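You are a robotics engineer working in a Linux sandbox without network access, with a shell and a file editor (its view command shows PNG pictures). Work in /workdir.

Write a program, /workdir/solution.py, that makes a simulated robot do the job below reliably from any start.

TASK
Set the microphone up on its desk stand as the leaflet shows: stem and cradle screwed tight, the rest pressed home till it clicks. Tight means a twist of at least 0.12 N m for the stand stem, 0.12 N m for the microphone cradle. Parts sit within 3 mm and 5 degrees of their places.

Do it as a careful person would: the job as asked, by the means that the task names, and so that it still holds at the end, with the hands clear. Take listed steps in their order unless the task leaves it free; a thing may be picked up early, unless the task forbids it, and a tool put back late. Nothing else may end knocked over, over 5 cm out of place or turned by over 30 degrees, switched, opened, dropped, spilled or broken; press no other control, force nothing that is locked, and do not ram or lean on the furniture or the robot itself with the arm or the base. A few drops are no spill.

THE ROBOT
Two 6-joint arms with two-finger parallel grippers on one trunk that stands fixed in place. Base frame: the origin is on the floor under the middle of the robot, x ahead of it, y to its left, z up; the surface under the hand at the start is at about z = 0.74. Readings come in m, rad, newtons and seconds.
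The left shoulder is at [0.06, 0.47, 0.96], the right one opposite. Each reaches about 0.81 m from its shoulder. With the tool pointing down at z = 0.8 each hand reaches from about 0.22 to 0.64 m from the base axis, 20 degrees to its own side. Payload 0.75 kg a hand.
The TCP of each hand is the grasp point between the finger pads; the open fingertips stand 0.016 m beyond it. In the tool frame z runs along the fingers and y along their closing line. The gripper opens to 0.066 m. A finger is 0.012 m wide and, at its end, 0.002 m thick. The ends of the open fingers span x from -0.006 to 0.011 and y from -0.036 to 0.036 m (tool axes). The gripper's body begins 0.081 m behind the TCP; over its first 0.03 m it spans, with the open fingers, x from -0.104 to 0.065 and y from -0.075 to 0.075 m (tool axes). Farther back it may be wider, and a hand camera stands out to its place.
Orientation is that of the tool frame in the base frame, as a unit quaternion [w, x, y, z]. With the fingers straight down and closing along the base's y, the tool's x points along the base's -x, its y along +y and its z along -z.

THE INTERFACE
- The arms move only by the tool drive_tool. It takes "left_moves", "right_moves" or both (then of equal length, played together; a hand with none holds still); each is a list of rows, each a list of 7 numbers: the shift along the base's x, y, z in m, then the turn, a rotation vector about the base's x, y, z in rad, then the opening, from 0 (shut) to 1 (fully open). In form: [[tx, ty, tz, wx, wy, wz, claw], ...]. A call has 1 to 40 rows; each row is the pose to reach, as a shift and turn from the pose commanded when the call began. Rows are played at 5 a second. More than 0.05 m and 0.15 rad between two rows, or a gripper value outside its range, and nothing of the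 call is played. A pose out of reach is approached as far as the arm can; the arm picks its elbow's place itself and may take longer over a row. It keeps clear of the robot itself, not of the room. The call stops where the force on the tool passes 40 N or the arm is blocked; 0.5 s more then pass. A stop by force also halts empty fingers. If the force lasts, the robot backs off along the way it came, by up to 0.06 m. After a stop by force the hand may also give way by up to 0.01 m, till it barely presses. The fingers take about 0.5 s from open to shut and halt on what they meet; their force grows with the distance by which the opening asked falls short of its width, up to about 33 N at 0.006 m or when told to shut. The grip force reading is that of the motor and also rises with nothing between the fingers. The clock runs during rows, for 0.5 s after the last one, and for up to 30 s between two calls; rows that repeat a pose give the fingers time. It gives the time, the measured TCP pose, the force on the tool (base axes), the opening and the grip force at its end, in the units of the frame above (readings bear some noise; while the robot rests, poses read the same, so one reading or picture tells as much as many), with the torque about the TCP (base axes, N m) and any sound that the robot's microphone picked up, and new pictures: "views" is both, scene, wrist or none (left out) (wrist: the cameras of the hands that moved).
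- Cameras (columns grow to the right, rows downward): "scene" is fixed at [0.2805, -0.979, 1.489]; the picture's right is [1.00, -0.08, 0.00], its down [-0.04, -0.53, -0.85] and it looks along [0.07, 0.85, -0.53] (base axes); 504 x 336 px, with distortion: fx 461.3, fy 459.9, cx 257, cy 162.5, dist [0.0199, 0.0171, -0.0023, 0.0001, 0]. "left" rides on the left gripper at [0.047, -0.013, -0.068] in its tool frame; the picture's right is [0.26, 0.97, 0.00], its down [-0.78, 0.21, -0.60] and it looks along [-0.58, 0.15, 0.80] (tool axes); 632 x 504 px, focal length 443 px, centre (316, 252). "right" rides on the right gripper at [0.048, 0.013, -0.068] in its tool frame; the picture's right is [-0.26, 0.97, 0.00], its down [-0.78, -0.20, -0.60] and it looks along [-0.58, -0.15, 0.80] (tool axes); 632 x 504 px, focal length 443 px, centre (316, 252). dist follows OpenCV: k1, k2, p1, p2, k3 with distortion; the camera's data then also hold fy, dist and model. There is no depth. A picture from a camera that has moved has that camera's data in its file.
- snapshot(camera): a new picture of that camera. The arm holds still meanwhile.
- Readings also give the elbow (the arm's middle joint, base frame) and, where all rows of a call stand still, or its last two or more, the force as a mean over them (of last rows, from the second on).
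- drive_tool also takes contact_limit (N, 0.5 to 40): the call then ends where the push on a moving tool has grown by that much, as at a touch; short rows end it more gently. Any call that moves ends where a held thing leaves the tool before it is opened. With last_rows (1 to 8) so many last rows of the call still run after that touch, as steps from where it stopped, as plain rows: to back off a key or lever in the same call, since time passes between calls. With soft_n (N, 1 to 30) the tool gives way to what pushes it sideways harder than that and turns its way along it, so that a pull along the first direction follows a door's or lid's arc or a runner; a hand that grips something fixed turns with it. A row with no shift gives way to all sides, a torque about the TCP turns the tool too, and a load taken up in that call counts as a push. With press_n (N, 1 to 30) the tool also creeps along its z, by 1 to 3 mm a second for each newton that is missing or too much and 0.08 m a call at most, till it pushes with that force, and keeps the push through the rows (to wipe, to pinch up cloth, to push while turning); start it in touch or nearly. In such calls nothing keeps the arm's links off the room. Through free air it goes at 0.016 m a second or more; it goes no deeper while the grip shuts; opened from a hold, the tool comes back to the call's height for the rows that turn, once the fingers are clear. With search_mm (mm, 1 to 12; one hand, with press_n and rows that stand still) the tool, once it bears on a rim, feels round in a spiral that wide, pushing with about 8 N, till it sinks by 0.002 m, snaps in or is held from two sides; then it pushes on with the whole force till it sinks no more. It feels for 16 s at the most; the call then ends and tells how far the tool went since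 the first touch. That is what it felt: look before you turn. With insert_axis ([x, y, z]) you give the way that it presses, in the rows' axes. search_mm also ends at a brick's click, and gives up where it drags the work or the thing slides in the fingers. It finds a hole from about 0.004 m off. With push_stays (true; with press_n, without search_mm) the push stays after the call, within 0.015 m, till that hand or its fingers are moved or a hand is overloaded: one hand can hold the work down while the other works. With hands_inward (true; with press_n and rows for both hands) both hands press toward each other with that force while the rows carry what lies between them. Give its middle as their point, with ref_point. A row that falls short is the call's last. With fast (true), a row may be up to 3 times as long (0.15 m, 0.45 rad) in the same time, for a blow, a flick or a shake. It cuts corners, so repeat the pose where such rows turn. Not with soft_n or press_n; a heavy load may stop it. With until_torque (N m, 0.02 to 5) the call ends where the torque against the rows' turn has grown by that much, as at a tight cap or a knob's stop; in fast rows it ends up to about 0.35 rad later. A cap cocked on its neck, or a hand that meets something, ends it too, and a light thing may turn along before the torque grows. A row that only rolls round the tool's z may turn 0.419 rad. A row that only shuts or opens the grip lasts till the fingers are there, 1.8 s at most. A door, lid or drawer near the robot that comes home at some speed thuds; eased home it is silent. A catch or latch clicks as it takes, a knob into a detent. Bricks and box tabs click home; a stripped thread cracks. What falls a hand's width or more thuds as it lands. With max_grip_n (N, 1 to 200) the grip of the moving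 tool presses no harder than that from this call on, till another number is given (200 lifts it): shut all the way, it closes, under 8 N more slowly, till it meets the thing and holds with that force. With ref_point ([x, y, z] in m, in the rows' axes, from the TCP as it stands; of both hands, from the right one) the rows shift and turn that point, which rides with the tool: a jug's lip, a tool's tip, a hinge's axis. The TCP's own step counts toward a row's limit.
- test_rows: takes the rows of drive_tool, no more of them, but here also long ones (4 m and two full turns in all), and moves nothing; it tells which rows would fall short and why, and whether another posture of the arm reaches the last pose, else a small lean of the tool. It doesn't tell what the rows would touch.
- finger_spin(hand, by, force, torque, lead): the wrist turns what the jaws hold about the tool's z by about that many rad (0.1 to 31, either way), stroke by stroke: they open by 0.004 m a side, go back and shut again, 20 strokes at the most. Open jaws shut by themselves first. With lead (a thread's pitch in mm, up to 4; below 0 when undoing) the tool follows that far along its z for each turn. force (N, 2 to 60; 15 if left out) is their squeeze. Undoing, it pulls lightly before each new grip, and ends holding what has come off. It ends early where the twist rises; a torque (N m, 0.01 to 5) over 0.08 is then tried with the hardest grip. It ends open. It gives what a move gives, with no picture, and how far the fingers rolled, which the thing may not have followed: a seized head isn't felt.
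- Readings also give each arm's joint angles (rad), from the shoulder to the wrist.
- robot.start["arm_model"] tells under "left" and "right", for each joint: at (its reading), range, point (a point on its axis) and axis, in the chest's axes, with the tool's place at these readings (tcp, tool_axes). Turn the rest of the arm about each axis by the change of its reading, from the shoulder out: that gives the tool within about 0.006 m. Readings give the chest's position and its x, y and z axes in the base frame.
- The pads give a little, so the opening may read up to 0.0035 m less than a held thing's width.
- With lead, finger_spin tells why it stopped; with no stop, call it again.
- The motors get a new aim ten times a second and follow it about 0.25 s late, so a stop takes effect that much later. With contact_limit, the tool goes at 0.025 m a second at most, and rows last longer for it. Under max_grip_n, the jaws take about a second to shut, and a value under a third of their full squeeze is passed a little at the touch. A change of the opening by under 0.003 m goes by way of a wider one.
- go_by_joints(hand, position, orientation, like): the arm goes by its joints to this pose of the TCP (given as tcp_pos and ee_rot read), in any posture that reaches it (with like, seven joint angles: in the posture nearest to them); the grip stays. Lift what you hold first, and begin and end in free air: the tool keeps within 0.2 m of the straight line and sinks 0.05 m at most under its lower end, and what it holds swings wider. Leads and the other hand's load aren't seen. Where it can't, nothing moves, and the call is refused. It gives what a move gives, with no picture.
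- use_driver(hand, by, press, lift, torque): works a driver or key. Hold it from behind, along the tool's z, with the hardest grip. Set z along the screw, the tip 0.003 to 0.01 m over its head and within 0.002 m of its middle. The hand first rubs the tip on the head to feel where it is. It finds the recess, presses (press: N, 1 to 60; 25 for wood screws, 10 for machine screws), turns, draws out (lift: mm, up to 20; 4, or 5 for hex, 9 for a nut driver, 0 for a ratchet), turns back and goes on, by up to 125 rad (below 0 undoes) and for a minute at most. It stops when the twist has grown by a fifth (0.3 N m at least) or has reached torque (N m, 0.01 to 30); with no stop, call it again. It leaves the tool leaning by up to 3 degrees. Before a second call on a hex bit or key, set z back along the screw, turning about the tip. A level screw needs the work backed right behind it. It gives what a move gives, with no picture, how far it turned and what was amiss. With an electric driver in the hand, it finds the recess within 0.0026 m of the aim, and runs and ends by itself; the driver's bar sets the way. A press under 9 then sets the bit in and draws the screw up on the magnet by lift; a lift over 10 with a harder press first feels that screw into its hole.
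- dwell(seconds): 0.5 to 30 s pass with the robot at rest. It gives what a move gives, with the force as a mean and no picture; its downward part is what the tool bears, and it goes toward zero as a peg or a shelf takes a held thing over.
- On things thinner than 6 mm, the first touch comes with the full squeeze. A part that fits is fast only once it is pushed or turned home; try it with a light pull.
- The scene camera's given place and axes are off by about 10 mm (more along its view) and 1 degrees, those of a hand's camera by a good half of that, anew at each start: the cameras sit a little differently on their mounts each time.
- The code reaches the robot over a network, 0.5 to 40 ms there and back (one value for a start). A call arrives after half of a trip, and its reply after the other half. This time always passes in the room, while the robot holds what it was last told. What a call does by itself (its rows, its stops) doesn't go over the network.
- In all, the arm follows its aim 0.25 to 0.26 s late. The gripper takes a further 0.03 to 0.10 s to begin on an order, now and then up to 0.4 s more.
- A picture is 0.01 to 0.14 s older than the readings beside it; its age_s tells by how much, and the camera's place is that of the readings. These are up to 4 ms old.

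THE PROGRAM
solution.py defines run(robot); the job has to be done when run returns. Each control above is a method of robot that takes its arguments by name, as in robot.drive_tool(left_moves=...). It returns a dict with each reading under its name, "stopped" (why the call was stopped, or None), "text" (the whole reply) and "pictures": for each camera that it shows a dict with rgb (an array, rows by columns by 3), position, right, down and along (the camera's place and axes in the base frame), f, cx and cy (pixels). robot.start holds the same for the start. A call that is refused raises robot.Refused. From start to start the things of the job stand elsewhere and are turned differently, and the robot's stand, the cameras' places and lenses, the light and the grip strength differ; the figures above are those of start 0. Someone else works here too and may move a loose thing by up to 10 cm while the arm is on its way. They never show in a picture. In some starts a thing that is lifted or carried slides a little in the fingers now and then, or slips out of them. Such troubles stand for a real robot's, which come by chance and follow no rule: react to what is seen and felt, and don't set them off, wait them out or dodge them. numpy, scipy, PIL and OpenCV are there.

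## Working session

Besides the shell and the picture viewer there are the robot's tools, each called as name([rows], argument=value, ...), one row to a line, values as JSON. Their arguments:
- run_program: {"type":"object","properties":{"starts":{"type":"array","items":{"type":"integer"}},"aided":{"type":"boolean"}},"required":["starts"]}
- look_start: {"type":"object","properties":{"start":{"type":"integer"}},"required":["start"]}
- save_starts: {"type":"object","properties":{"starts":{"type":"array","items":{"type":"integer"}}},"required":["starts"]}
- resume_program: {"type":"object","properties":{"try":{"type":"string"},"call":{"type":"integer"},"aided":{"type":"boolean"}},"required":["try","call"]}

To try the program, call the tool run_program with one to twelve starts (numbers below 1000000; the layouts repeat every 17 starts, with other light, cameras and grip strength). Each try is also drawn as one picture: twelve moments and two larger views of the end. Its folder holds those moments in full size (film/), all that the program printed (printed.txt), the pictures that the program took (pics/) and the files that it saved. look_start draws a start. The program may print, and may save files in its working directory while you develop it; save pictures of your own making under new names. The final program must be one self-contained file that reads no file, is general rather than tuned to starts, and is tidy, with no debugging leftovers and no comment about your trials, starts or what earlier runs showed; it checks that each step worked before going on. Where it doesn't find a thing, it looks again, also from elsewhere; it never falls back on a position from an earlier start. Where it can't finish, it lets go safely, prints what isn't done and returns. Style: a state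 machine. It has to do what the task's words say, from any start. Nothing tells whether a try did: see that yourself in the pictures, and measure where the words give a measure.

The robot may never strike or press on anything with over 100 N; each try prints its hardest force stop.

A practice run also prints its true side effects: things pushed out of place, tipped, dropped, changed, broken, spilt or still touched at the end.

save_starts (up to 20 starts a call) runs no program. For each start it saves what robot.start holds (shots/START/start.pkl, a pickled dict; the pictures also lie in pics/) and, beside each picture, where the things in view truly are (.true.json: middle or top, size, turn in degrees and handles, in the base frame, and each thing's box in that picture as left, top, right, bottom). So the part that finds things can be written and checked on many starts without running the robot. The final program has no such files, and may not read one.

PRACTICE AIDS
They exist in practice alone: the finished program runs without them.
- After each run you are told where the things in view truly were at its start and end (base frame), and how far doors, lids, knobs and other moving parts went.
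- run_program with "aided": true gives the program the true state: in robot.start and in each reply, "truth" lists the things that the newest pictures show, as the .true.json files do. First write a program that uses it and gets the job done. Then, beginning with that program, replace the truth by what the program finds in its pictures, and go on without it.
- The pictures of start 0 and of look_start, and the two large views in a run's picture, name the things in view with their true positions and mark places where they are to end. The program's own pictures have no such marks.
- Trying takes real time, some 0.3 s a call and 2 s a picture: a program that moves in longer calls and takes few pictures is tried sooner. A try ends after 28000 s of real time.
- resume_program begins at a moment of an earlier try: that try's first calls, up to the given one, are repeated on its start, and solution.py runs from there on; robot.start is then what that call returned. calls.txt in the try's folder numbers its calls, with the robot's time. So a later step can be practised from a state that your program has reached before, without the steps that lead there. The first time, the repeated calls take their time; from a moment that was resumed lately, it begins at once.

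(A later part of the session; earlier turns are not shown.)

View /workdir/runs/046_start50/film.png

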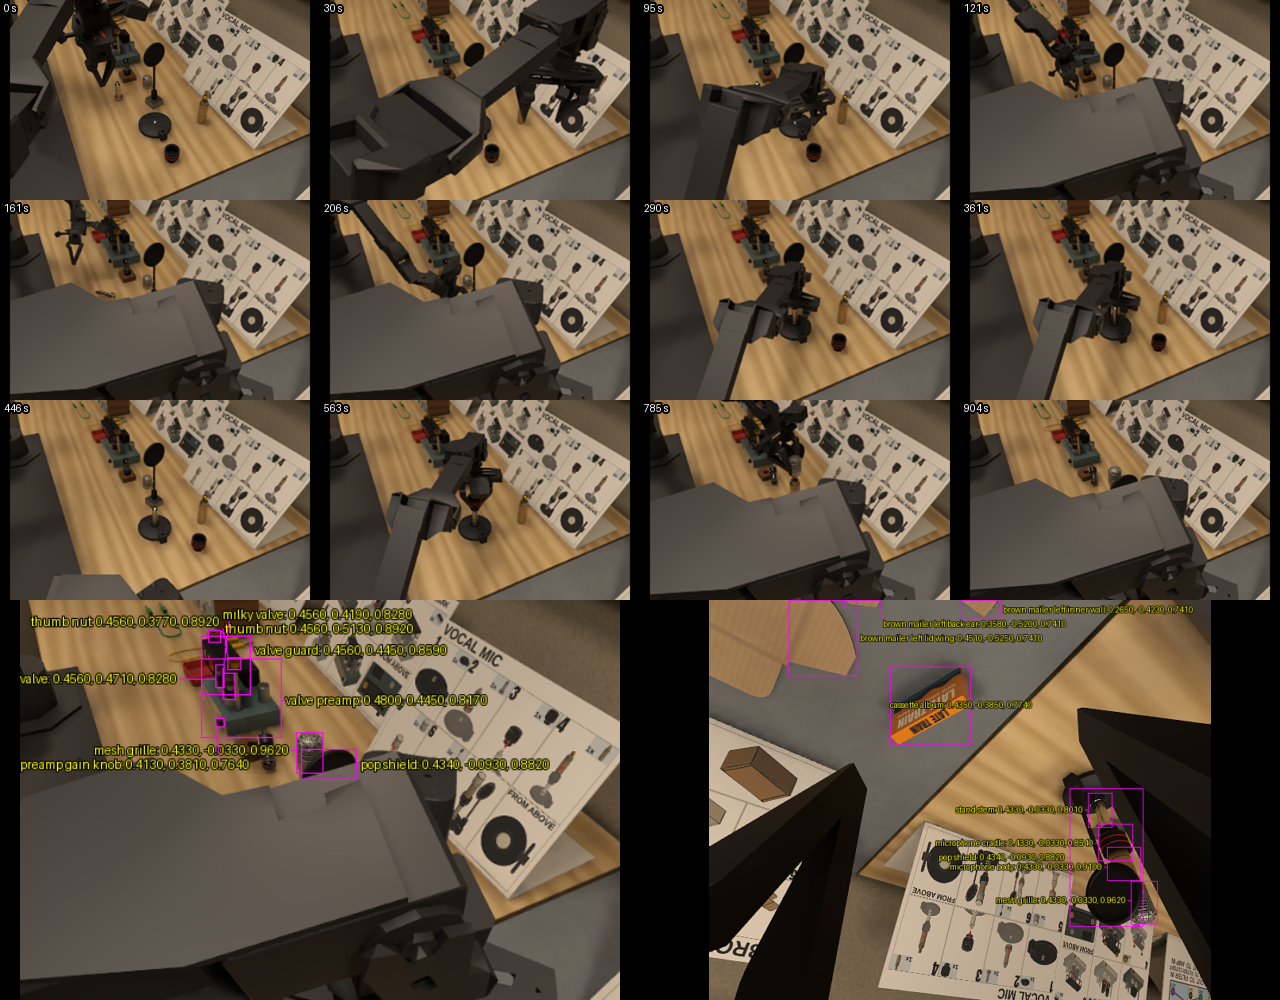

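```bash
cd /workdir; sed -n 150,300p runs/046_start50/log.txt | grep -v "roll \|follow"; ls runs/046_start50 runs/046_start50/film
```

```text
  v68 c321 r cradle q0.45/188 d[ 0.3 -0.2 -0.5][0.  0.1 0. ] base q0.58/166 d[0.2 0.3 0. ][0.  0.  0.1] off[-0.2  0.2  1.3] l0.1
     grip w0.0429
  v69 c329 r cradle q0.46/188 d[-0.1 -0.1 -0.7][0. 0. 0.] base q0.58/165 d[ 0.  -0.1 -0. ][ 0.   0.  -0.1] off[-0.1  0.2  0.6] l0.1
     grip w0.0432
  v70 c339 r cradle q0.45/188 d[-0.1 -0.1 -0.6][-0.1  0.   0. ] base q0.57/154 d[ 0.  -0.2  0. ][0. 0. 0.] off[-0.1  0.2 -0. ] l0.1
     grip w0.0429
  ! 343 stopped in row 3 (right hand): the torque grew by the amount asked; the commanded pose is now the measured one None
== 358 t677 check cradle right
  v71 c363 r base q0.62/332 d[ 0.3 -0.4 -0.1][ 0.   0.  -0.2]
  v71 c363 r cradle q0.53/229 d[-0.2  0.   0.1][0. 0. 0.]
  shows cradle 2 0.52 [ 0.43  -0.033  0.831] 0.0
  shows shield 2 0.68 [0.481 0.083 0.74 ] 0.0
  shows body 2 0.49 [ 0.591 -0.066  0.74 ] 0.0
  shows grille 2 0.47 [0.498 0.185 0.74 ] 0.0
== 363 t684 pick body right
  v73 c366 r body q0.53/222 d[-0.3  0.3 -0.1][0.  0.1 0. ]
  v74 c369 r body q0.49/184 d[-0.6 -0.7 -0.1][ 0.1 -0.1  0. ]
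     grip w0.0291
  v75 c373 r body q0.53/178 d[-0.3 -0.4  0.1][0.2 0.  0. ]
== 373 t697 carry body right
  v76 c375 r base q0.46/253 d[ 0.1 -0.8  0. ][0. 0. 0.] body q0.50/179 d[ 0.4  0.2 -2.9][ 0.3 -0.6  0. ] off[-10.4 -65.5  40.7] l18.1
  v77 c377 r body q0.49/178 d[0.1 0.  0.1][ 0.  -0.1  0. ] base None off[ 0.2 -0.3 41.5] l0.3
== 377 t706 enter body right
  v78 c379 r body q0.49/180 d[0.  0.  0.1][ 0.1 -0.1  0. ] base None off[ 0.5  0.2 31.9] l0.1
  v79 c385 r body q0.50/175 d[ 0.   0.1 -0.1][0. 0. 0.] base None off[ 0.6  0.  17.2] l0.1
== 385 t715 press body right
  ! 393 None snap
== 397 t730 check body right
  v80 c402 r base q0.53/477 d[-0.1 -0.6  0.1][-0.1  0.  -0.1]
  v80 c402 r body q0.45/178 d[ 0.3 -0.1 -0.4][0.  0.1 0. ]
  shows body 2 0.5 [ 0.43  -0.033  0.852] 0.0
  shows shield 2 0.64 [0.481 0.083 0.74 ] 0.0
  shows grille 2 0.56 [0.498 0.185 0.74 ] 0.0
== 402 t739 pick grille right
  v82 c406 l grille q0.48/120 d[-0.1 -0.2 -0.3][0. 0. 0.]
  v83 c416 l grille q0.45/116 d[-0.1  0.3  0.6][0. 0. 0.]
     grip w0.0348
  v84 c427 l grille q0.40/99 d[ 1.4 -0.6  0.9][ 0.2 -0.1  0. ]
== 427 t770 carry grille left
  v85 c430 l base q0.49/94 d[-0.9  0.4  0.1][0. 0. 0.] grille q0.46/100 d[-0.1  0.1 -0. ][-0.1  0.3  0. ] off[ 14.6 -50.2  54.4] l0.5
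  v86 c432 l grille q0.44/100 d[ 0.   0.1 -0. ][0. 0. 0.] base None off[-1.9  1.2 50.3] l0.1
== 432 t781 enter grille left
  v87 c435 l grille q0.43/100 d[-0.  0.  0.][0. 0. 0.] base None off[-0.6  0.2 39.3] l0.1
  v88 c440 l grille q0.47/99 d[-0.  0.  0.][0. 0. 0.] base None off[-1.1 -0.4 21.6] l0.3
== 440 t789 press grille left
  ! 446 None snap
== 450 t801 check grille left
  v89 c455 l base q0.55/601 d[ 0.5 -0.9 -0.2][-0.1  0.1  0.1]
  v89 c455 l grille q0.52/122 d[ 0.3  0.1 -0.2][0. 0. 0.]
  shows grille 2 0.54 [ 0.43  -0.033  0.937] 0.0
  shows shield 2 0.65 [0.481 0.083 0.74 ] 0.0
== 455 t807 pick shield left
  v91 c459 l shield q0.71/121 d[ 0.1 -0.3  0.1][ 0.1  0.  -0.1]
  v92 c462 l shield q0.71/76 d[0.6 0.4 0.1][-0.1  0.   0.5]
     grip w0.0055
  v93 c465 l shield q0.64/30 d[-0.1 -0.3 -0.4][-0.2 -0.1 -0.1]
== 465 t824 carry shield left
== 465 t824 hand_over shield left
  v94 c468 l shield q0.79/29 d[-0.9 -0.2 -1.3][ 0.   0.3 -0.1]
  v95 c471 r shield q0.44/143 d[-0.2 -1.2  1.3][-0.4  0.4  0.6]
  v96 c474 r shield q0.35/90 d[-1.  -1.1 -0.4][-0.7  0.8 -2.5]
     grip w0.0156
  v97 c479 r shield q0.48/84 d[ 0.5 -0.  -0.2][ 0.2  0.2 -2.1]
== 479 t851 carry shield right
  v98 c483 r base q0.48/283 d[-0.5  0.8  0.3][0.  0.1 0. ] shield q0.55/81 d[-0.7  0.2  0.1][ 0.1  0.2 -0.1] off[ 61.6 -63.   57.8] l30.5
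  v99 c485 r shield q0.42/85 d[ 0.5  0.5 -0.3][ 0.3 -0.4 -0.4] base q0.44/185 d[-0.6 -0.1 -0.3][ 0.  -0.1  0.1] off[ 0.6  1.  30.4] l0.8
== 485 t869 enter shield right
  v100 c487 r shield q0.41/83 d[-0.2 -0.1  0.1][-0.1  0.1  0.2] base q0.37/230 d[ 0.6 -0.1  0.2][0.1 0.1 0.1] off[-0.6  0.9 18.6] l0.3
  v101 c492 r shield q0.42/76 d[ 0.4 -0.  -0.1][ 0.   0.  -0.4] base q0.35/249 d[ 0.5 -0.1 -0.1][ 0.  -0.1  0.1] off[-1.9 -0.1  7. ] l0.4
== 492 t878 press shield right
  ! 497 None snap
== 501 t890 check shield right
  v102 c506 r base q0.55/426 d[ 1.  -0.2 -0.2][ 0.1  0.  -0.2]
  v102 c506 r shield q0.42/145 d[-0.3 -0.1 -0.1][ 0.  -0.2  0. ]
  shows shield 2 0.53 [ 0.431 -0.094  0.753] 0.0
== 506 t898 finish None right
runs/046_start50:
calls.txt
film
film.png
log.txt
ov
pics
printed.txt
solution.py
state.pkl

runs/046_start50/film:
00_0s.png
01_30s.png
02_95s.png
03_121s.png
04_161s.png
05_206s.png
06_290s.png
07_361s.png
08_446s.png
09_563s.png
10_785s.png
11_904s.png
```

```bash
cd /workdir; cat src/60_room.py src/74_plan.py
```

```text
# ---------------------------------------------------------------- keeping clear of things

FINGER_BALLS = np.array([[1, 1, 12.5, 2.5], [7, 1, 12.5, 2.5], [-1, 3.5, 5, 4], [7, 3.5, 5, 4],
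                         [-3, 6, -6, 6], [8, 6, -6, 6], [-6, 10.5, -22, 9], [8, 10.5, -22, 9],
                         [-9, 15, -40, 13], [9, 15, -40, 13], [-10, 14, -62, 14], [10, 14, -62, 14]]) * MM
BODY_BALLS = np.array([[x, y, -96, 16] for x in (-14, 14) for y in (-62, -38, -13, 13, 38, 62)]
                      + [[-83, 0, -105, 32], [-45, 0, -115, 26], [52, 0, -77, 22], [38, 0, -102, 20],
                         [0, 0, -128, 36], [0, 0, -165, 34], [0, 0, -200, 34]]) * MM
LOAD_BALLS = {
    "stem": [[0, 0, 12, 15], [0, 0, 35, 10], [0, 0, 55, 10], [0, 0, 73, 9]],
    "cradle": [[0, 0, 12, 15], [0, 0, 31, 25]],
    "body": [[0, 0, z, 16] for z in (14, 36, 58, 80, 104)],
    "grille": [[0, 0, 17, 20], [0, 0, 34, 19]],
    "shield": ([[0, 0, 14, 7], [0, 0, 33, 11], [0, 0, 54, 11]] + [[0, 0, z, 6] for z in range(75, 170, 15)]
               + [[0, 34 * np.cos(a), 209 + 34 * np.sin(a), 9] for a in np.arange(14) * np.pi / 7]),
}
ROBOT_BODY = Solids([pose((-0.12, 0, 0.6)), pose((-0.2, 0, 1.2))] + [pose(p) for p in SHOULDER.values()],
                    [(0.3, 0.7, 0.235), (0.2, 0.25, 0.5), (0.08, 0.08, 0.12), (0.08, 0.08, 0.12)],
                    [False, False, True, True])
CLUTTER_CORNER, CLUTTER_STEP, CLUTTER_CELLS = np.array([0.1, -0.7, TABLE + 0.005]), 0.01, (80, 141, 34)


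def travel_length(change):
    return np.linalg.norm(change * [0.6, 0.6, 0.45, 0.2, 0.2, 0.1], axis=-1)


def passable_part(a, b, passable):
    """The postures on the straight way from a to b up to the first that is not passable, and whether b is reached."""
    Q = np.linspace(a, b, 2 + int(travel_length(b - a) / 0.012))[1:]
    good = passable(Q)
    return Q[:np.argmin(np.r_[good, False])], good.all()


def connect(ends, targets, passable):
    """Grows a tree of ways from each end toward the targets. Returns the first way on which they meet, or None."""
    trees = [[[end]] for end in ends]

    def grow(tree, target):
        way = tree[np.argmin(travel_length(np.array([way[-1] for way in tree]) - target))]
        Q, reached = passable_part(way[-1], target, passable)
        Q = Q if reached else Q[:len(Q) * 3 // 4]
        tree += [way + [q] for q in Q[::-8]]
        return way + list(Q[-1:]), reached

    for i, target in enumerate([ends[0], *targets]):
        one, _ = grow(trees[i % 2], target)
        other, met = grow(trees[1 - i % 2], one[-1])
        if met:
            return (one + other[-2::-1])[::-1 if i % 2 else 1]
    return None


def shorten(path, passable):
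    """Cuts the corners of a way."""
    points = [q for a, b in zip(path, path[1:]) for q in np.linspace(a, b, 2 + int(travel_length(b - a) / 0.05))[1:]]
    short = [path[0]]
    while points:
        far = next((i for i in range(len(points) - 1, 0, -1) if passable_part(short[-1], points[i], passable)[1]), 0)
        short.append(points[far])
        points = points[far + 1:]
    return short


class Room:
    """Distances from an arm to the table, the job's things, the other arm and whatever else stands about."""

    def __init__(self, world):
        self.world, self.hands, self.clutter, self.free = world, {}, None, False
        self.random = np.random.default_rng(1)

    def map_clutter(self, views):
        """Counts as taken all space up to 0.18 m over the table through which no view saw bare wood."""
        world = self.world
        cells = CLUTTER_CORNER + CLUTTER_STEP * grid(*map(np.arange, CLUTTER_CELLS[:2] + (18,)))
        free = self.free | (world.solids().distance(cells) < 0.03) | (cells[:, 0] < 0.22)
        for view in views:
            near = apply(inverse(world.camera(view)), cells)
            bare = cv2.morphologyEx(np.uint8(view.wood()), cv2.MORPH_OPEN, round_kernel(4)) > 0
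            wood, shown = view.lookup(bare, view.project(near))
            free |= wood & shown & (near[:, 2] > 0.05)
        self.free = free
        height = (np.cumsum(free.reshape(CLUTTER_CELLS[:2] + (18,)), 2) == 0).sum(2)
        height = ndimage.grey_closing(ndimage.grey_opening(height, 2), 4)
        taken = np.arange(CLUTTER_CELLS[2]) < height[..., None]
        self.clutter = (ndimage.distance_transform_edt(~taken) - ndimage.distance_transform_edt(taken)) * CLUTTER_STEP

    def arm_solids(self, side, q, width):
        """An arm from its elbow on, as boxes and a cylinder."""
        T, points, _ = chain(side, q + self.world.zeros(side))
        along = unit(points[4] - points[2])
        forearm = pose((points[2] + points[4]) / 2, rot(unit(np.cross(Z, along)) * np.arccos(along[2])))
        blocks = np.array([[2, -2, 13, 14, 17], [0, -50, 22, 28, 31], [-20, -105, 96, 78, 30],
                           [50, -80, 25, 25, 25], [0, -175, 38, 38, 60]]) * MM
        blocks[:2, 3] += width / 2
        solids = Solids([*(T @ pose(blocks[:, :1] * X + blocks[:, 1:2] * Z)), forearm],
                        [*blocks[:, 2:], (0.04, 0.04, 0.18)], [False] * 5 + [True])
        return solids.placed(self.world.stand(side))

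    def other_arm(self, side):
        """The other arm as it stands, with what it holds."""
        hand = next(hand for hand in self.hands.values() if hand.side != side)
        solids = self.arm_solids(hand.side, hand.q, hand.width)
        return solids + SHAPES[hand.load[0]].solids.placed(hand.tool @ hand.load[1]) if hand.load else solids

    def unsure(self):
        """The space in which the missing things may stand."""
        lost = self.world.lost.values()
        heights = [max(offset[2, 3] + SHAPES[name].height for name, offset in group.items()) for _, group in lost]
        return Solids([pose(place) for place, _ in lost], [(0.14, 0.14, h) for h in heights], [True] * len(lost))

    def clearance(self, side, Q, width, load=None, touching=(), extra=Solids()):
        """The least distance to any obstacle in each posture.

        load is a held thing's name and its pose in the tool's axes. The fingers' ends and the load may
        come near the things named in touching, and near the table if "table" is among them.
        """
        world = self.world
        good = within_range(Q)
        out = np.full(len(Q), -1.0)
        if not good.any():
            return out
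        T, points, _ = chain(side, Q[good] + world.zeros(side))
        finger = FINGER_BALLS + [0, width / 2, 0, 0]
        balls = np.vstack([finger, finger * [1, -1, 1, 1], BODY_BALLS])
        is_load = np.zeros(len(balls), bool)
        if load:
            held = np.array(LOAD_BALLS[load[0]]) * MM
            balls = np.vstack([balls, np.c_[apply(load[1], held[:, :3]), held[:, 3]]])
            is_load = np.arange(len(balls)) >= len(is_load)
        forearm = points[:, 4:5] + np.linspace(0.15, 1, 6)[:, None] * (points[:, 2:3] - points[:, 4:5])
        centres = apply(world.stand(side), np.concatenate([apply(T, balls[:, :3]), forearm], 1))
        radii, is_load = np.r_[balls[:, 3], [0.036] * 6], np.r_[is_load, [False] * 6]
        may_touch = is_load | np.r_[balls[:, 2] > -0.05, [False] * 6]
        distance = centres[..., 2] - TABLE
        if "table" in touching:
            distance[:, may_touch] = np.where(is_load, 1, radii + 0.005 + 2 * (distance - radii))[:, may_touch]
        away = [*touching, load and load[0]]
        touched = [name for name in world.things if name not in touching or name == away[-1]]
        for solids, which in ((world.solids(away) + ROBOT_BODY + extra, slice(None)),
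                              (world.solids(touched), ~may_touch)):
            some = centres[:, which]
            distance[:, which] = np.minimum(distance[:, which], solids.distance(some.reshape(-1, 3)).reshape(some.shape[:2]))
        if self.clutter is None:
            other = centres[..., 2] - (TABLE + 0.26)
        else:
            index = np.moveaxis((centres - CLUTTER_CORNER) / CLUTTER_STEP, -1, 0)
            other = ndimage.map_coordinates(self.clutter, index, order=1, mode="nearest")
            other += np.maximum(index[2] - CLUTTER_CELLS[2], 0) * CLUTTER_STEP + 0.01 * may_touch
        out[good] = (np.minimum(distance, other) - radii).min(1)
        return out

    def detours(self, side, ends, count):
        """Random postures about the way between two, most of them higher and nearer to the shoulder."""
        world, random = self.world, self.random
        along = np.clip(random.uniform(-0.3, 1.3, (count, 1)), 0, 1)
        Q = ends[0] + along * (ends[1] - ends[0])
        first, last = world.tool(side, ends)
        turn = unrot(last[:3, :3] @ first[:3, :3].T)
        T = pose(first[:3, 3] + along * (last - first)[:3, 3], np.array([rot(a * turn) for a in along]) @ first[:3, :3])
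        T[::2] = world.tool(side, Q[::2])
        reach = random.uniform(0.02, 0.3, (count, 1))
        shift = reach * unit(random.normal(size=(count, 3)) * 0.7 + Z * 0.8
                             + 0.4 * unit(SHOULDER[side] - T[:, :3, 3]) - 0.4 * T[:, :3, 2])
        yaw, pitch = random.normal(size=(2, count)) * reach[:, 0] * 2
        Q = world.joints(side, pose(T[:, :3, 3] + shift, spin(2, yaw) @ T[:, :3, :3] @ spin(1, pitch / 2)), Q)
        return Q[within_range(Q)]

    def route(self, side, start, goal, width, load=None):
        """Postures between which straight moves of the joints are clear, or None. A load is tipped little."""
        world = self.world
        ends = np.array([np.clip(start, JOINT_LOW + 1e-3, JOINT_HIGH - 1e-3), goal])
        tools = world.tool(side, ends)
        extra = self.other_arm(side) + self.unsure()
        at_ends = self.clearance(side, ends, width, load, (), extra)

        def passable(Q):
            T = world.tool(side, Q)
            gone = np.linalg.norm(T[:, None, :3, 3] - tools[:, :3, 3], axis=2)
            needed = np.minimum(margin, (at_ends - 0.002 + 8 * margin * gone).min(1))
            good = self.clearance(side, Q, width, load, (), extra) >= needed
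            return good & (lean_of(T @ load[1]) < lean_of(tools @ load[1]).max() + tip) if load else good

        for margin, tip in ((0.018, 0.35), (0.018, 0.8), (0.01, 1.6)):
            Q = self.detours(side, ends, 600)
            if path := connect(ends, Q[passable(Q)][:200], passable):
                return shorten(shorten(path, passable)[::-1], passable)[::-1]
        return None
# ---------------------------------------------------------------- choosing a hand and a grasp

HEADINGS, ROLLS = np.arange(72) * np.pi / 36, np.linspace(-2.7, 2.7, 55)
BACK_OFF, HIGH_BACK_OFF, LIFT, HOVER, SET_DOWN_FROM = 0.06, 0.08, 0.04, 0.016, 0.05
SOCKET = np.array([0.06015, 0, 0.028])
LONGEST_STROKE = 2.9
PROBES = grid(np.linspace(-7.2, 7.2, 37), np.linspace(-4, 4, 21), [0]) * MM


@dataclass(frozen=True)
class Grip:
    """A way to hold a part: at a height on its axis, from any of some sides.

    The tool is tilted from straight above, and may stop short of its full depth.
    """
    height: float
    tilt: float
    cost: float
    sides: int
    short: float = 0.0

    @property
    def headings(self):
        return HEADINGS[::len(HEADINGS) // self.sides]

    def holds(self):
        return backed(grasps(Z * self.height, self.headings, self.tilt), self.short)


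def usual_grips(height, *tilts, cost=0.0, sides=len(HEADINGS)):
    return [Grip(height, tilt, cost + 0.12 * i, sides) for i, tilt in enumerate(tilts)]


def spare_grips(height, short, cost=0.4, sides=len(HEADINGS)):
    """Grips for a part that has fallen over, with the camera on either side of it."""
    return [Grip(height, sign * tilt, cost + 0.6 * tilt - 0.2 * sign, sides, short)
            for sign in (1, -1) for tilt in (0.9, 1.05, 1.25, 1.4, 1.57, 1.75, 1.9, 2.1, 2.3)]


@dataclass(frozen=True)
class Part:
    """A part's place in the base's axes, and how it is gripped.

    Lowered on to its partner, it can meet the rim at entry over its seat, and is past the rim at inside.
    It can be seated only while the pads hold it between the two heights in firm.
    """
    partner: str
    seat: np.ndarray
    entry: float
    inside: float
    firm: tuple
    grips: list
    turning_height: float = None


PARTS = {
    "stem": Part("base", pose(Z * 0.0208), 0.0095, 0.0063, (0.022, 0.062),
                 usual_grips(0.04, 0, 0.3, 0.6, 0.9, 1.2) + spare_grips(0.046, 0.003), 0.014),
    "cradle": Part("stem", pose(Z * 0.0908), 0.0102, 0.0067, (0.02, 0.041),
                   usual_grips(0.029, 0, 0.3, 0.6, 0.9) + spare_grips(0.027, 0.002), 0.028),
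    "body": Part("cradle", pose(Z * 0.112), 0.026, 0.02, (0.035, 0.078),
                 usual_grips(0.062, 0.6, 0.3, 0.9, 1.2) + spare_grips(0.06, 0.002)),
    "grille": Part("body", pose(Z * 0.197), 0.034, 0.024, (0.012, 0.037),
                   usual_grips(0.024, 0.6, 0.9, 0.3) + spare_grips(0.026, 0.002)),
    "shield": Part("base", pose((0.06015, 0, 0.0124)), 0.0148, 0.0096, (0.03, 0.108),
                   usual_grips(0.044, 1.08, 1.25, cost=-0.6, sides=2) + usual_grips(0.078, 1.25, 1.4)
                   + usual_grips(0.128, 1.25, 1.4) + spare_grips(0.051, 0.006, sides=2)
                   + spare_grips(0.09, 0.005, 0.6) + spare_grips(0.128, 0.005, 0.6)),
}


def grasps(point, headings, tilt):
    """Tool poses, in a thing's axes, that have a point of it between the pads."""
    return pose(point, pointing(headings, tilt)) @ pose(-PAD)


def width_in(name, hold):
    """The width of a thing where a tool pose in its axes has it between the pads."""
    return SHAPES[name].width(pad_height(hold))


def opening_for(name, hold, fallen=False):
    return min(FULL_OPENING, width_in(name, hold) + (GAP if fallen else 0.03))


def backed(tools, distance=BACK_OFF):
    return tools @ pose(-distance * Z)


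def standing_off(tools, distance=BACK_OFF):
    """Poses short of a grasp from which the camera has the thing well in view."""
    return tools @ pose((0.018, 0, -distance))


def ease(Q):
    """How easy postures are, up to 1: under 0 at a joint's end, at full stretch or with a straight wrist."""
    margin = np.minimum(Q - JOINT_LOW, JOINT_HIGH - Q).min(-1)
    worst = np.min([margin / 0.25 - 0.1, (Q[..., 2] - 0.48) / 0.35, (np.abs(Q[..., 4]) - 0.15) / 0.35], 0)
    return np.nan_to_num(np.minimum(worst, 1), nan=-1)


def likeliest_hole(misses, eye):
    """Where to try next for a hole that is believed to be at the origin, after meeting its rim at some points.

    The belief is least sure along the line of sight from the eye.
    """
    probes = PROBES @ spin(2, np.arctan2(eye[1], eye[0])).T

    def would_enter(points):
        return np.exp(-(np.linalg.norm((probes[:, None] - points)[..., :2], axis=2) / (1.1 * MM)) ** 4)

    chance = np.exp(-np.linalg.norm(PROBES / [1.8, 0.8, 1], axis=1) / MM)
    chance *= np.prod(1 - 0.85 * would_enter(np.reshape(misses, (-1, 3))), 1)
    return probes[np.argmax(would_enter(probes) @ chance)]


class Planner:
    """Rates the ways to take hold of things and to bring them to their places."""

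    def __init__(self, world, room, hands):
        self.world, self.room, self.hands = world, room, hands

    def rate(self, hand, tools, passed, width, touching, load=None, extra=Solids()):
        """How good each tool pose is to work at (not at all up to 0), given the poses passed on the way."""
        Q = hand.joints(tools, np.zeros(6))
        score = ease(Q)
        for T in (tools, *passed):
            good = score > 0
            P = hand.joints(T[good], Q[good])
            free = self.room.clearance(hand.side, P, width, load, touching, extra)
            score[good] = np.min([score[good], (free - 0.002) / 0.016, ease(P) + 0.4], 0)
        return np.where(score > 0, score + 0.2 * np.nan_to_num(np.cos(Q[:, 3] / 2) * np.cos(Q[:, 5] / 2)), -9)

    def rate_picks(self, hand, name, T, holds):
        """Rates taking up a part that is at T with each of some holds of one grip."""
        tools = T @ holds
        passed = standing_off(tools), backed(tools, BACK_OFF / 2), shifted(tools, LIFT * Z)
        return self.rate(hand, tools, passed, opening_for(name, holds[0], lean_of(T) > 0.5), (name, "table"))

    def rate_places(self, hand, name, hold, turns):
        """Rates seating a part that is held in one way, turned about its axis by each of the turns."""
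        part = PARTS[name]
        if not part.firm[0] < pad_height(hold) < part.firm[1]:
            return np.full(len(turns), -9.0)
        tools = self.world.where("base") @ part.seat @ pose(R=spin(2, turns)) @ hold
        above = shifted(tools, Z * (part.entry + HOVER))
        score = self.rate(hand, tools, [above, backed(tools), backed(tools, BACK_OFF / 2)], opening_for(name, hold), (name,))
        carried = self.rate(hand, above, [], width_in(name, hold), (part.partner, "base"), (name, inverse(hold)))
        return np.minimum(score, carried + 0.3)

    def seatable(self, hand, name, grip):
        """How good each hold of a grip is for seating a part. Only the shield cannot be turned freely."""
        score = self.rate_places(hand, name, grip.holds()[0], grip.headings)
        return np.maximum(score, np.roll(score, grip.sides // 2) if name == "shield" else score.max())

    def ways(self, name):
        return [(hand, grip) for hand in self.hands.values() for grip in PARTS[name].grips]

    def best_pick(self, name, T, ways, seatable):
        """The best of some ways to take up a part that is at T, as its score, hand and hold.

        A hold that cannot seat the part is the last choice, unless it leaves room below for the other hand.
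        """
        options = [(-np.inf, None, None)]
        for hand, grip in ways:
            holds = grip.holds()
            picks = self.rate_picks(hand, name, T, holds)
            if picks.max() > 0:
                places = seatable(hand, name, grip)
                direct = np.minimum(picks, places) + 0.2 * (picks + places)
                score = np.where(places > 0, direct, 0.7 * picks - 5 * (grip.height < PARTS[name].firm[1])) - grip.cost
                options += [(score[i], hand, holds[i]) for i in np.flatnonzero(picks > 0)]
        return max(options, key=lambda option: option[0])

    def pick(self, name):
        _, hand, hold = self.best_pick(name, self.world.where(name), self.ways(name), self.seatable)
        if not hand:
            raise Trouble(f"no hand can take up the {name}")
        return hand, hold

    def place(self, hand, name):
        """The best turn about its axis with which to seat a held part, or None."""
        turns = np.array([0, np.pi]) if name == "shield" else HEADINGS
        score = self.rate_places(hand, name, inverse(self.world.where(name)), turns)
        return pose(R=spin(2, turns[score.argmax()])) if score.max() > 0 else None

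    def put_down(self, hand, name):
        """A free place near by and a stance for a held part, if possible such that it can be taken up for seating."""
        world, shape, held = self.world, SHAPES[name], self.world.where(name)
        hold, now = inverse(held), hand.tool @ held
        level = pose(R=spin(2, np.array([0, np.pi]) + (name != "shield") * np.arctan2(hold[0, 1], hold[1, 1])))
        stances = np.array([*shape.stance(FALLEN_PITCHES[name][0]) @ level] + [pose()] * (name != "shield"))
        cells = now[:3, 3] * [1, 1, 0] + grid(*[np.linspace(-0.32, 0.32, 17)] * 2, [TABLE])
        cells = cells[(np.abs(cells - WORK_MIDDLE - world.where("base")[1, 3] * Y)[:, :2] < WORK_SPAN).all(1)]
        poses = (pose(R=spin(2, yaw_of(now))) @ turned(0.524)[:, None] @ stances).reshape(-1, 1, 4, 4)
        poses = shifted(poses, cells).reshape(-1, 4, 4)
        tools = poses @ hold
        score = self.rate(hand, tools, [shifted(tools, SET_DOWN_FROM * Z), backed(tools)], hand.width + GAP,
                          ("table",), (name, held))
        good = score > max(0, 0.7 * score.max())
        if not good.any():
            raise Trouble(f"there is no place to put the {name} down")
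        poses, way = poses[good], travel_length(hand.joints(tools[good], np.zeros(6)) - hand.q)
        seatable = functools.cache(self.seatable)
        ways = [(taker, grip) for taker, grip in self.ways(name) if seatable(taker, name, grip).max() > 0]
        some = {*np.argsort(way)[:8], *self.room.random.permutation(len(poses))[:24]}
        return poses[max(some, key=lambda i: min(self.best_pick(name, poses[i], ways, seatable)[0], 0.7) - way[i])]

    def hand_over(self, giver, taker, name):
        """A posture in which the giver holds a part out, and the hold with which the other hand takes it, or None."""
        held, options = self.world.where(name), []
        cells = grid([0.34, 0.4, 0.46], np.arange(-0.15, 0.16, 0.05), [0.86, 0.94, 1.02], HEADINGS[::3])
        poses = pose(cells[:, :3], spin(2, cells[:, 3]))
        tools = poses @ inverse(held)
        giving = np.minimum(self.rate(giver, tools, [backed(tools)], 0.04, (), (name, held)), 1)
        for grip in PARTS[name].grips[:4]:
            places = self.seatable(taker, name, grip)
            holds, places = grip.holds()[places > 0], places[places > 0]
            takes = poses[:, None] @ holds
            apart = -(takes[..., :3, 2] * tools[:, None, :3, 2]).sum(-1)
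            promise = np.minimum(np.minimum(giving[:, None], places), ease(taker.joints(takes, np.zeros(6))))
            promise = np.where(promise > 0, promise + 0.5 * np.clip(apart + 1, 0, 1.7), 0).max(1, initial=0)
            for i in np.argsort(-promise)[:min(20, np.count_nonzero(promise))]:
                q = giver.joints(tools[i], np.zeros(6))
                arm, part = self.room.arm_solids(giver.side, q, 0.04), SHAPES[name].solids.placed(poses[i])
                score = np.min([self.rate(taker, standing_off(takes[i]), [], 0.04, (), extra=arm + part),
                                self.rate(taker, takes[i], [], 0.04, (), extra=arm), places], 0) + 0.1 * places
                if score.max() > 0:
                    options.append((min(score.max(), giving[i] + 0.1) - grip.cost, q, holds[score.argmax()]))
        return max(options, key=lambda option: option[0])[1:] if options else None

    def upright_posture(self, hand, name, T):
        height = PARTS[name].turning_height + PAD[2]
        return hand.joints(pose(T[..., :3, 3] + Z * height, pointing(0, 0)), np.zeros(6)) * [1, 1, 1, 1, 1, 0]

    def roll_room(self, hand, name):
        """For each of the ROLLS, the room that an upright hand has at a part on the stand, and on its way there."""
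        Q = self.upright_posture(hand, name, self.world.where(name)) + np.outer(ROLLS, np.eye(6)[5])
        if ease(Q).max() <= 0:
            return np.zeros((2, len(Q)))
        T, width = self.world.tool(hand.side, Q), SHAPES[name].width(PARTS[name].turning_height) + GAP
        passed = T, backed(T, HIGH_BACK_OFF / 2), backed(T, HIGH_BACK_OFF), standing_off(T, HIGH_BACK_OFF)
        free = [np.where(within_range(P), self.room.clearance(hand.side, P, width, None, (name, "base", "stem")), 1)
                for P in hand.joints(np.array(passed), Q)]
        return free[0], np.min(free, 0)

    def stroke(self, name):
        """A hand that can turn a part on the stand far with its tool upright, or None.

        With it come the first and the last roll of a stroke, and the roll at which to come and go.
        """
        rooms = {hand: self.roll_room(hand, name) for hand in self.hands.values()}
        for margin, least in ((0.015, 18), (0.008, 12), (0.003, 6)):
            for hand, (free, overhead) in rooms.items():
                labels, _ = ndimage.label(free > margin)
                span = labels == np.bincount(labels, labels > 0).argmax()
                if labels.any() and span.sum() >= least and overhead[span].max() > margin:
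                    rolls = ROLLS[span]
                    spare = max(0, rolls[-1] - rolls[0] - LONGEST_STROKE) / 2
                    way_in = np.minimum(overhead[span], 0.03) - 0.002 * np.abs(rolls - rolls[0] - spare)
                    return hand, rolls[0] + spare, rolls[-1] - spare, rolls[way_in.argmax()]
        return None

    def upright_ease(self, T):
        """How easily the better hand gets upright over the cradle's seat, for poses of the base."""
        return np.max([ease(self.upright_posture(hand, "cradle", shifted(T @ PARTS["cradle"].seat, 0.007 * Z)))
                       for hand in self.hands.values()], 0)

    def base_shift(self):
        """The least shift of the base over free table that brings it within easy reach of an upright hand."""
        T, others = self.world.where("base"), self.world.solids(self.world.group("base"))
        shifts = grid(np.arange(-0.15, 0.1501, 0.005), np.arange(-0.15, 0.1501, 0.005), [0])
        length = np.linalg.norm(shifts, axis=1)
        free = np.min([others.distance(apply(T, np.array([[x, 0, 0.01]])) + part * shifts) - radius
                       for x, radius in ((0, 0.055), (0.06, 0.016)) for part in (0.25, 0.5, 0.75, 1)], 0)
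        easy = self.upright_ease(shifted(T, shifts))
        score = np.minimum(easy, 0.6) + 15 * np.minimum(free, 0.02) - 4 * length - 40 * np.maximum(length - 0.04, 0)
        score[(easy < 0.15) | (free < 0.004)] = -np.inf
        if not np.isfinite(score.max()):
            raise Trouble("the base cannot be brought within reach")
        return shifts[score.argmax()]

    def drag(self, shift):
        """The best hand and grasp on the base's socket for shifting the base."""
        holds = np.vstack([grasps(SOCKET, HEADINGS[::18], tilt) for tilt in (0.1, 0.35, 0.6, 0.85)])
        tools = self.world.where("base") @ holds
        passed = standing_off(tools), shifted(tools, shift), shifted(backed(tools), shift)
        scores = {hand: self.rate(hand, tools, passed, width_in("base", holds[0]) + GAP, ("base",)) for hand in self.hands.values()}
        hand = max(scores, key=lambda hand: scores[hand].max())
        if scores[hand].max() <= 0:
            raise Trouble("no hand can take hold of the base")
        return hand, holds[scores[hand].argmax()]
```

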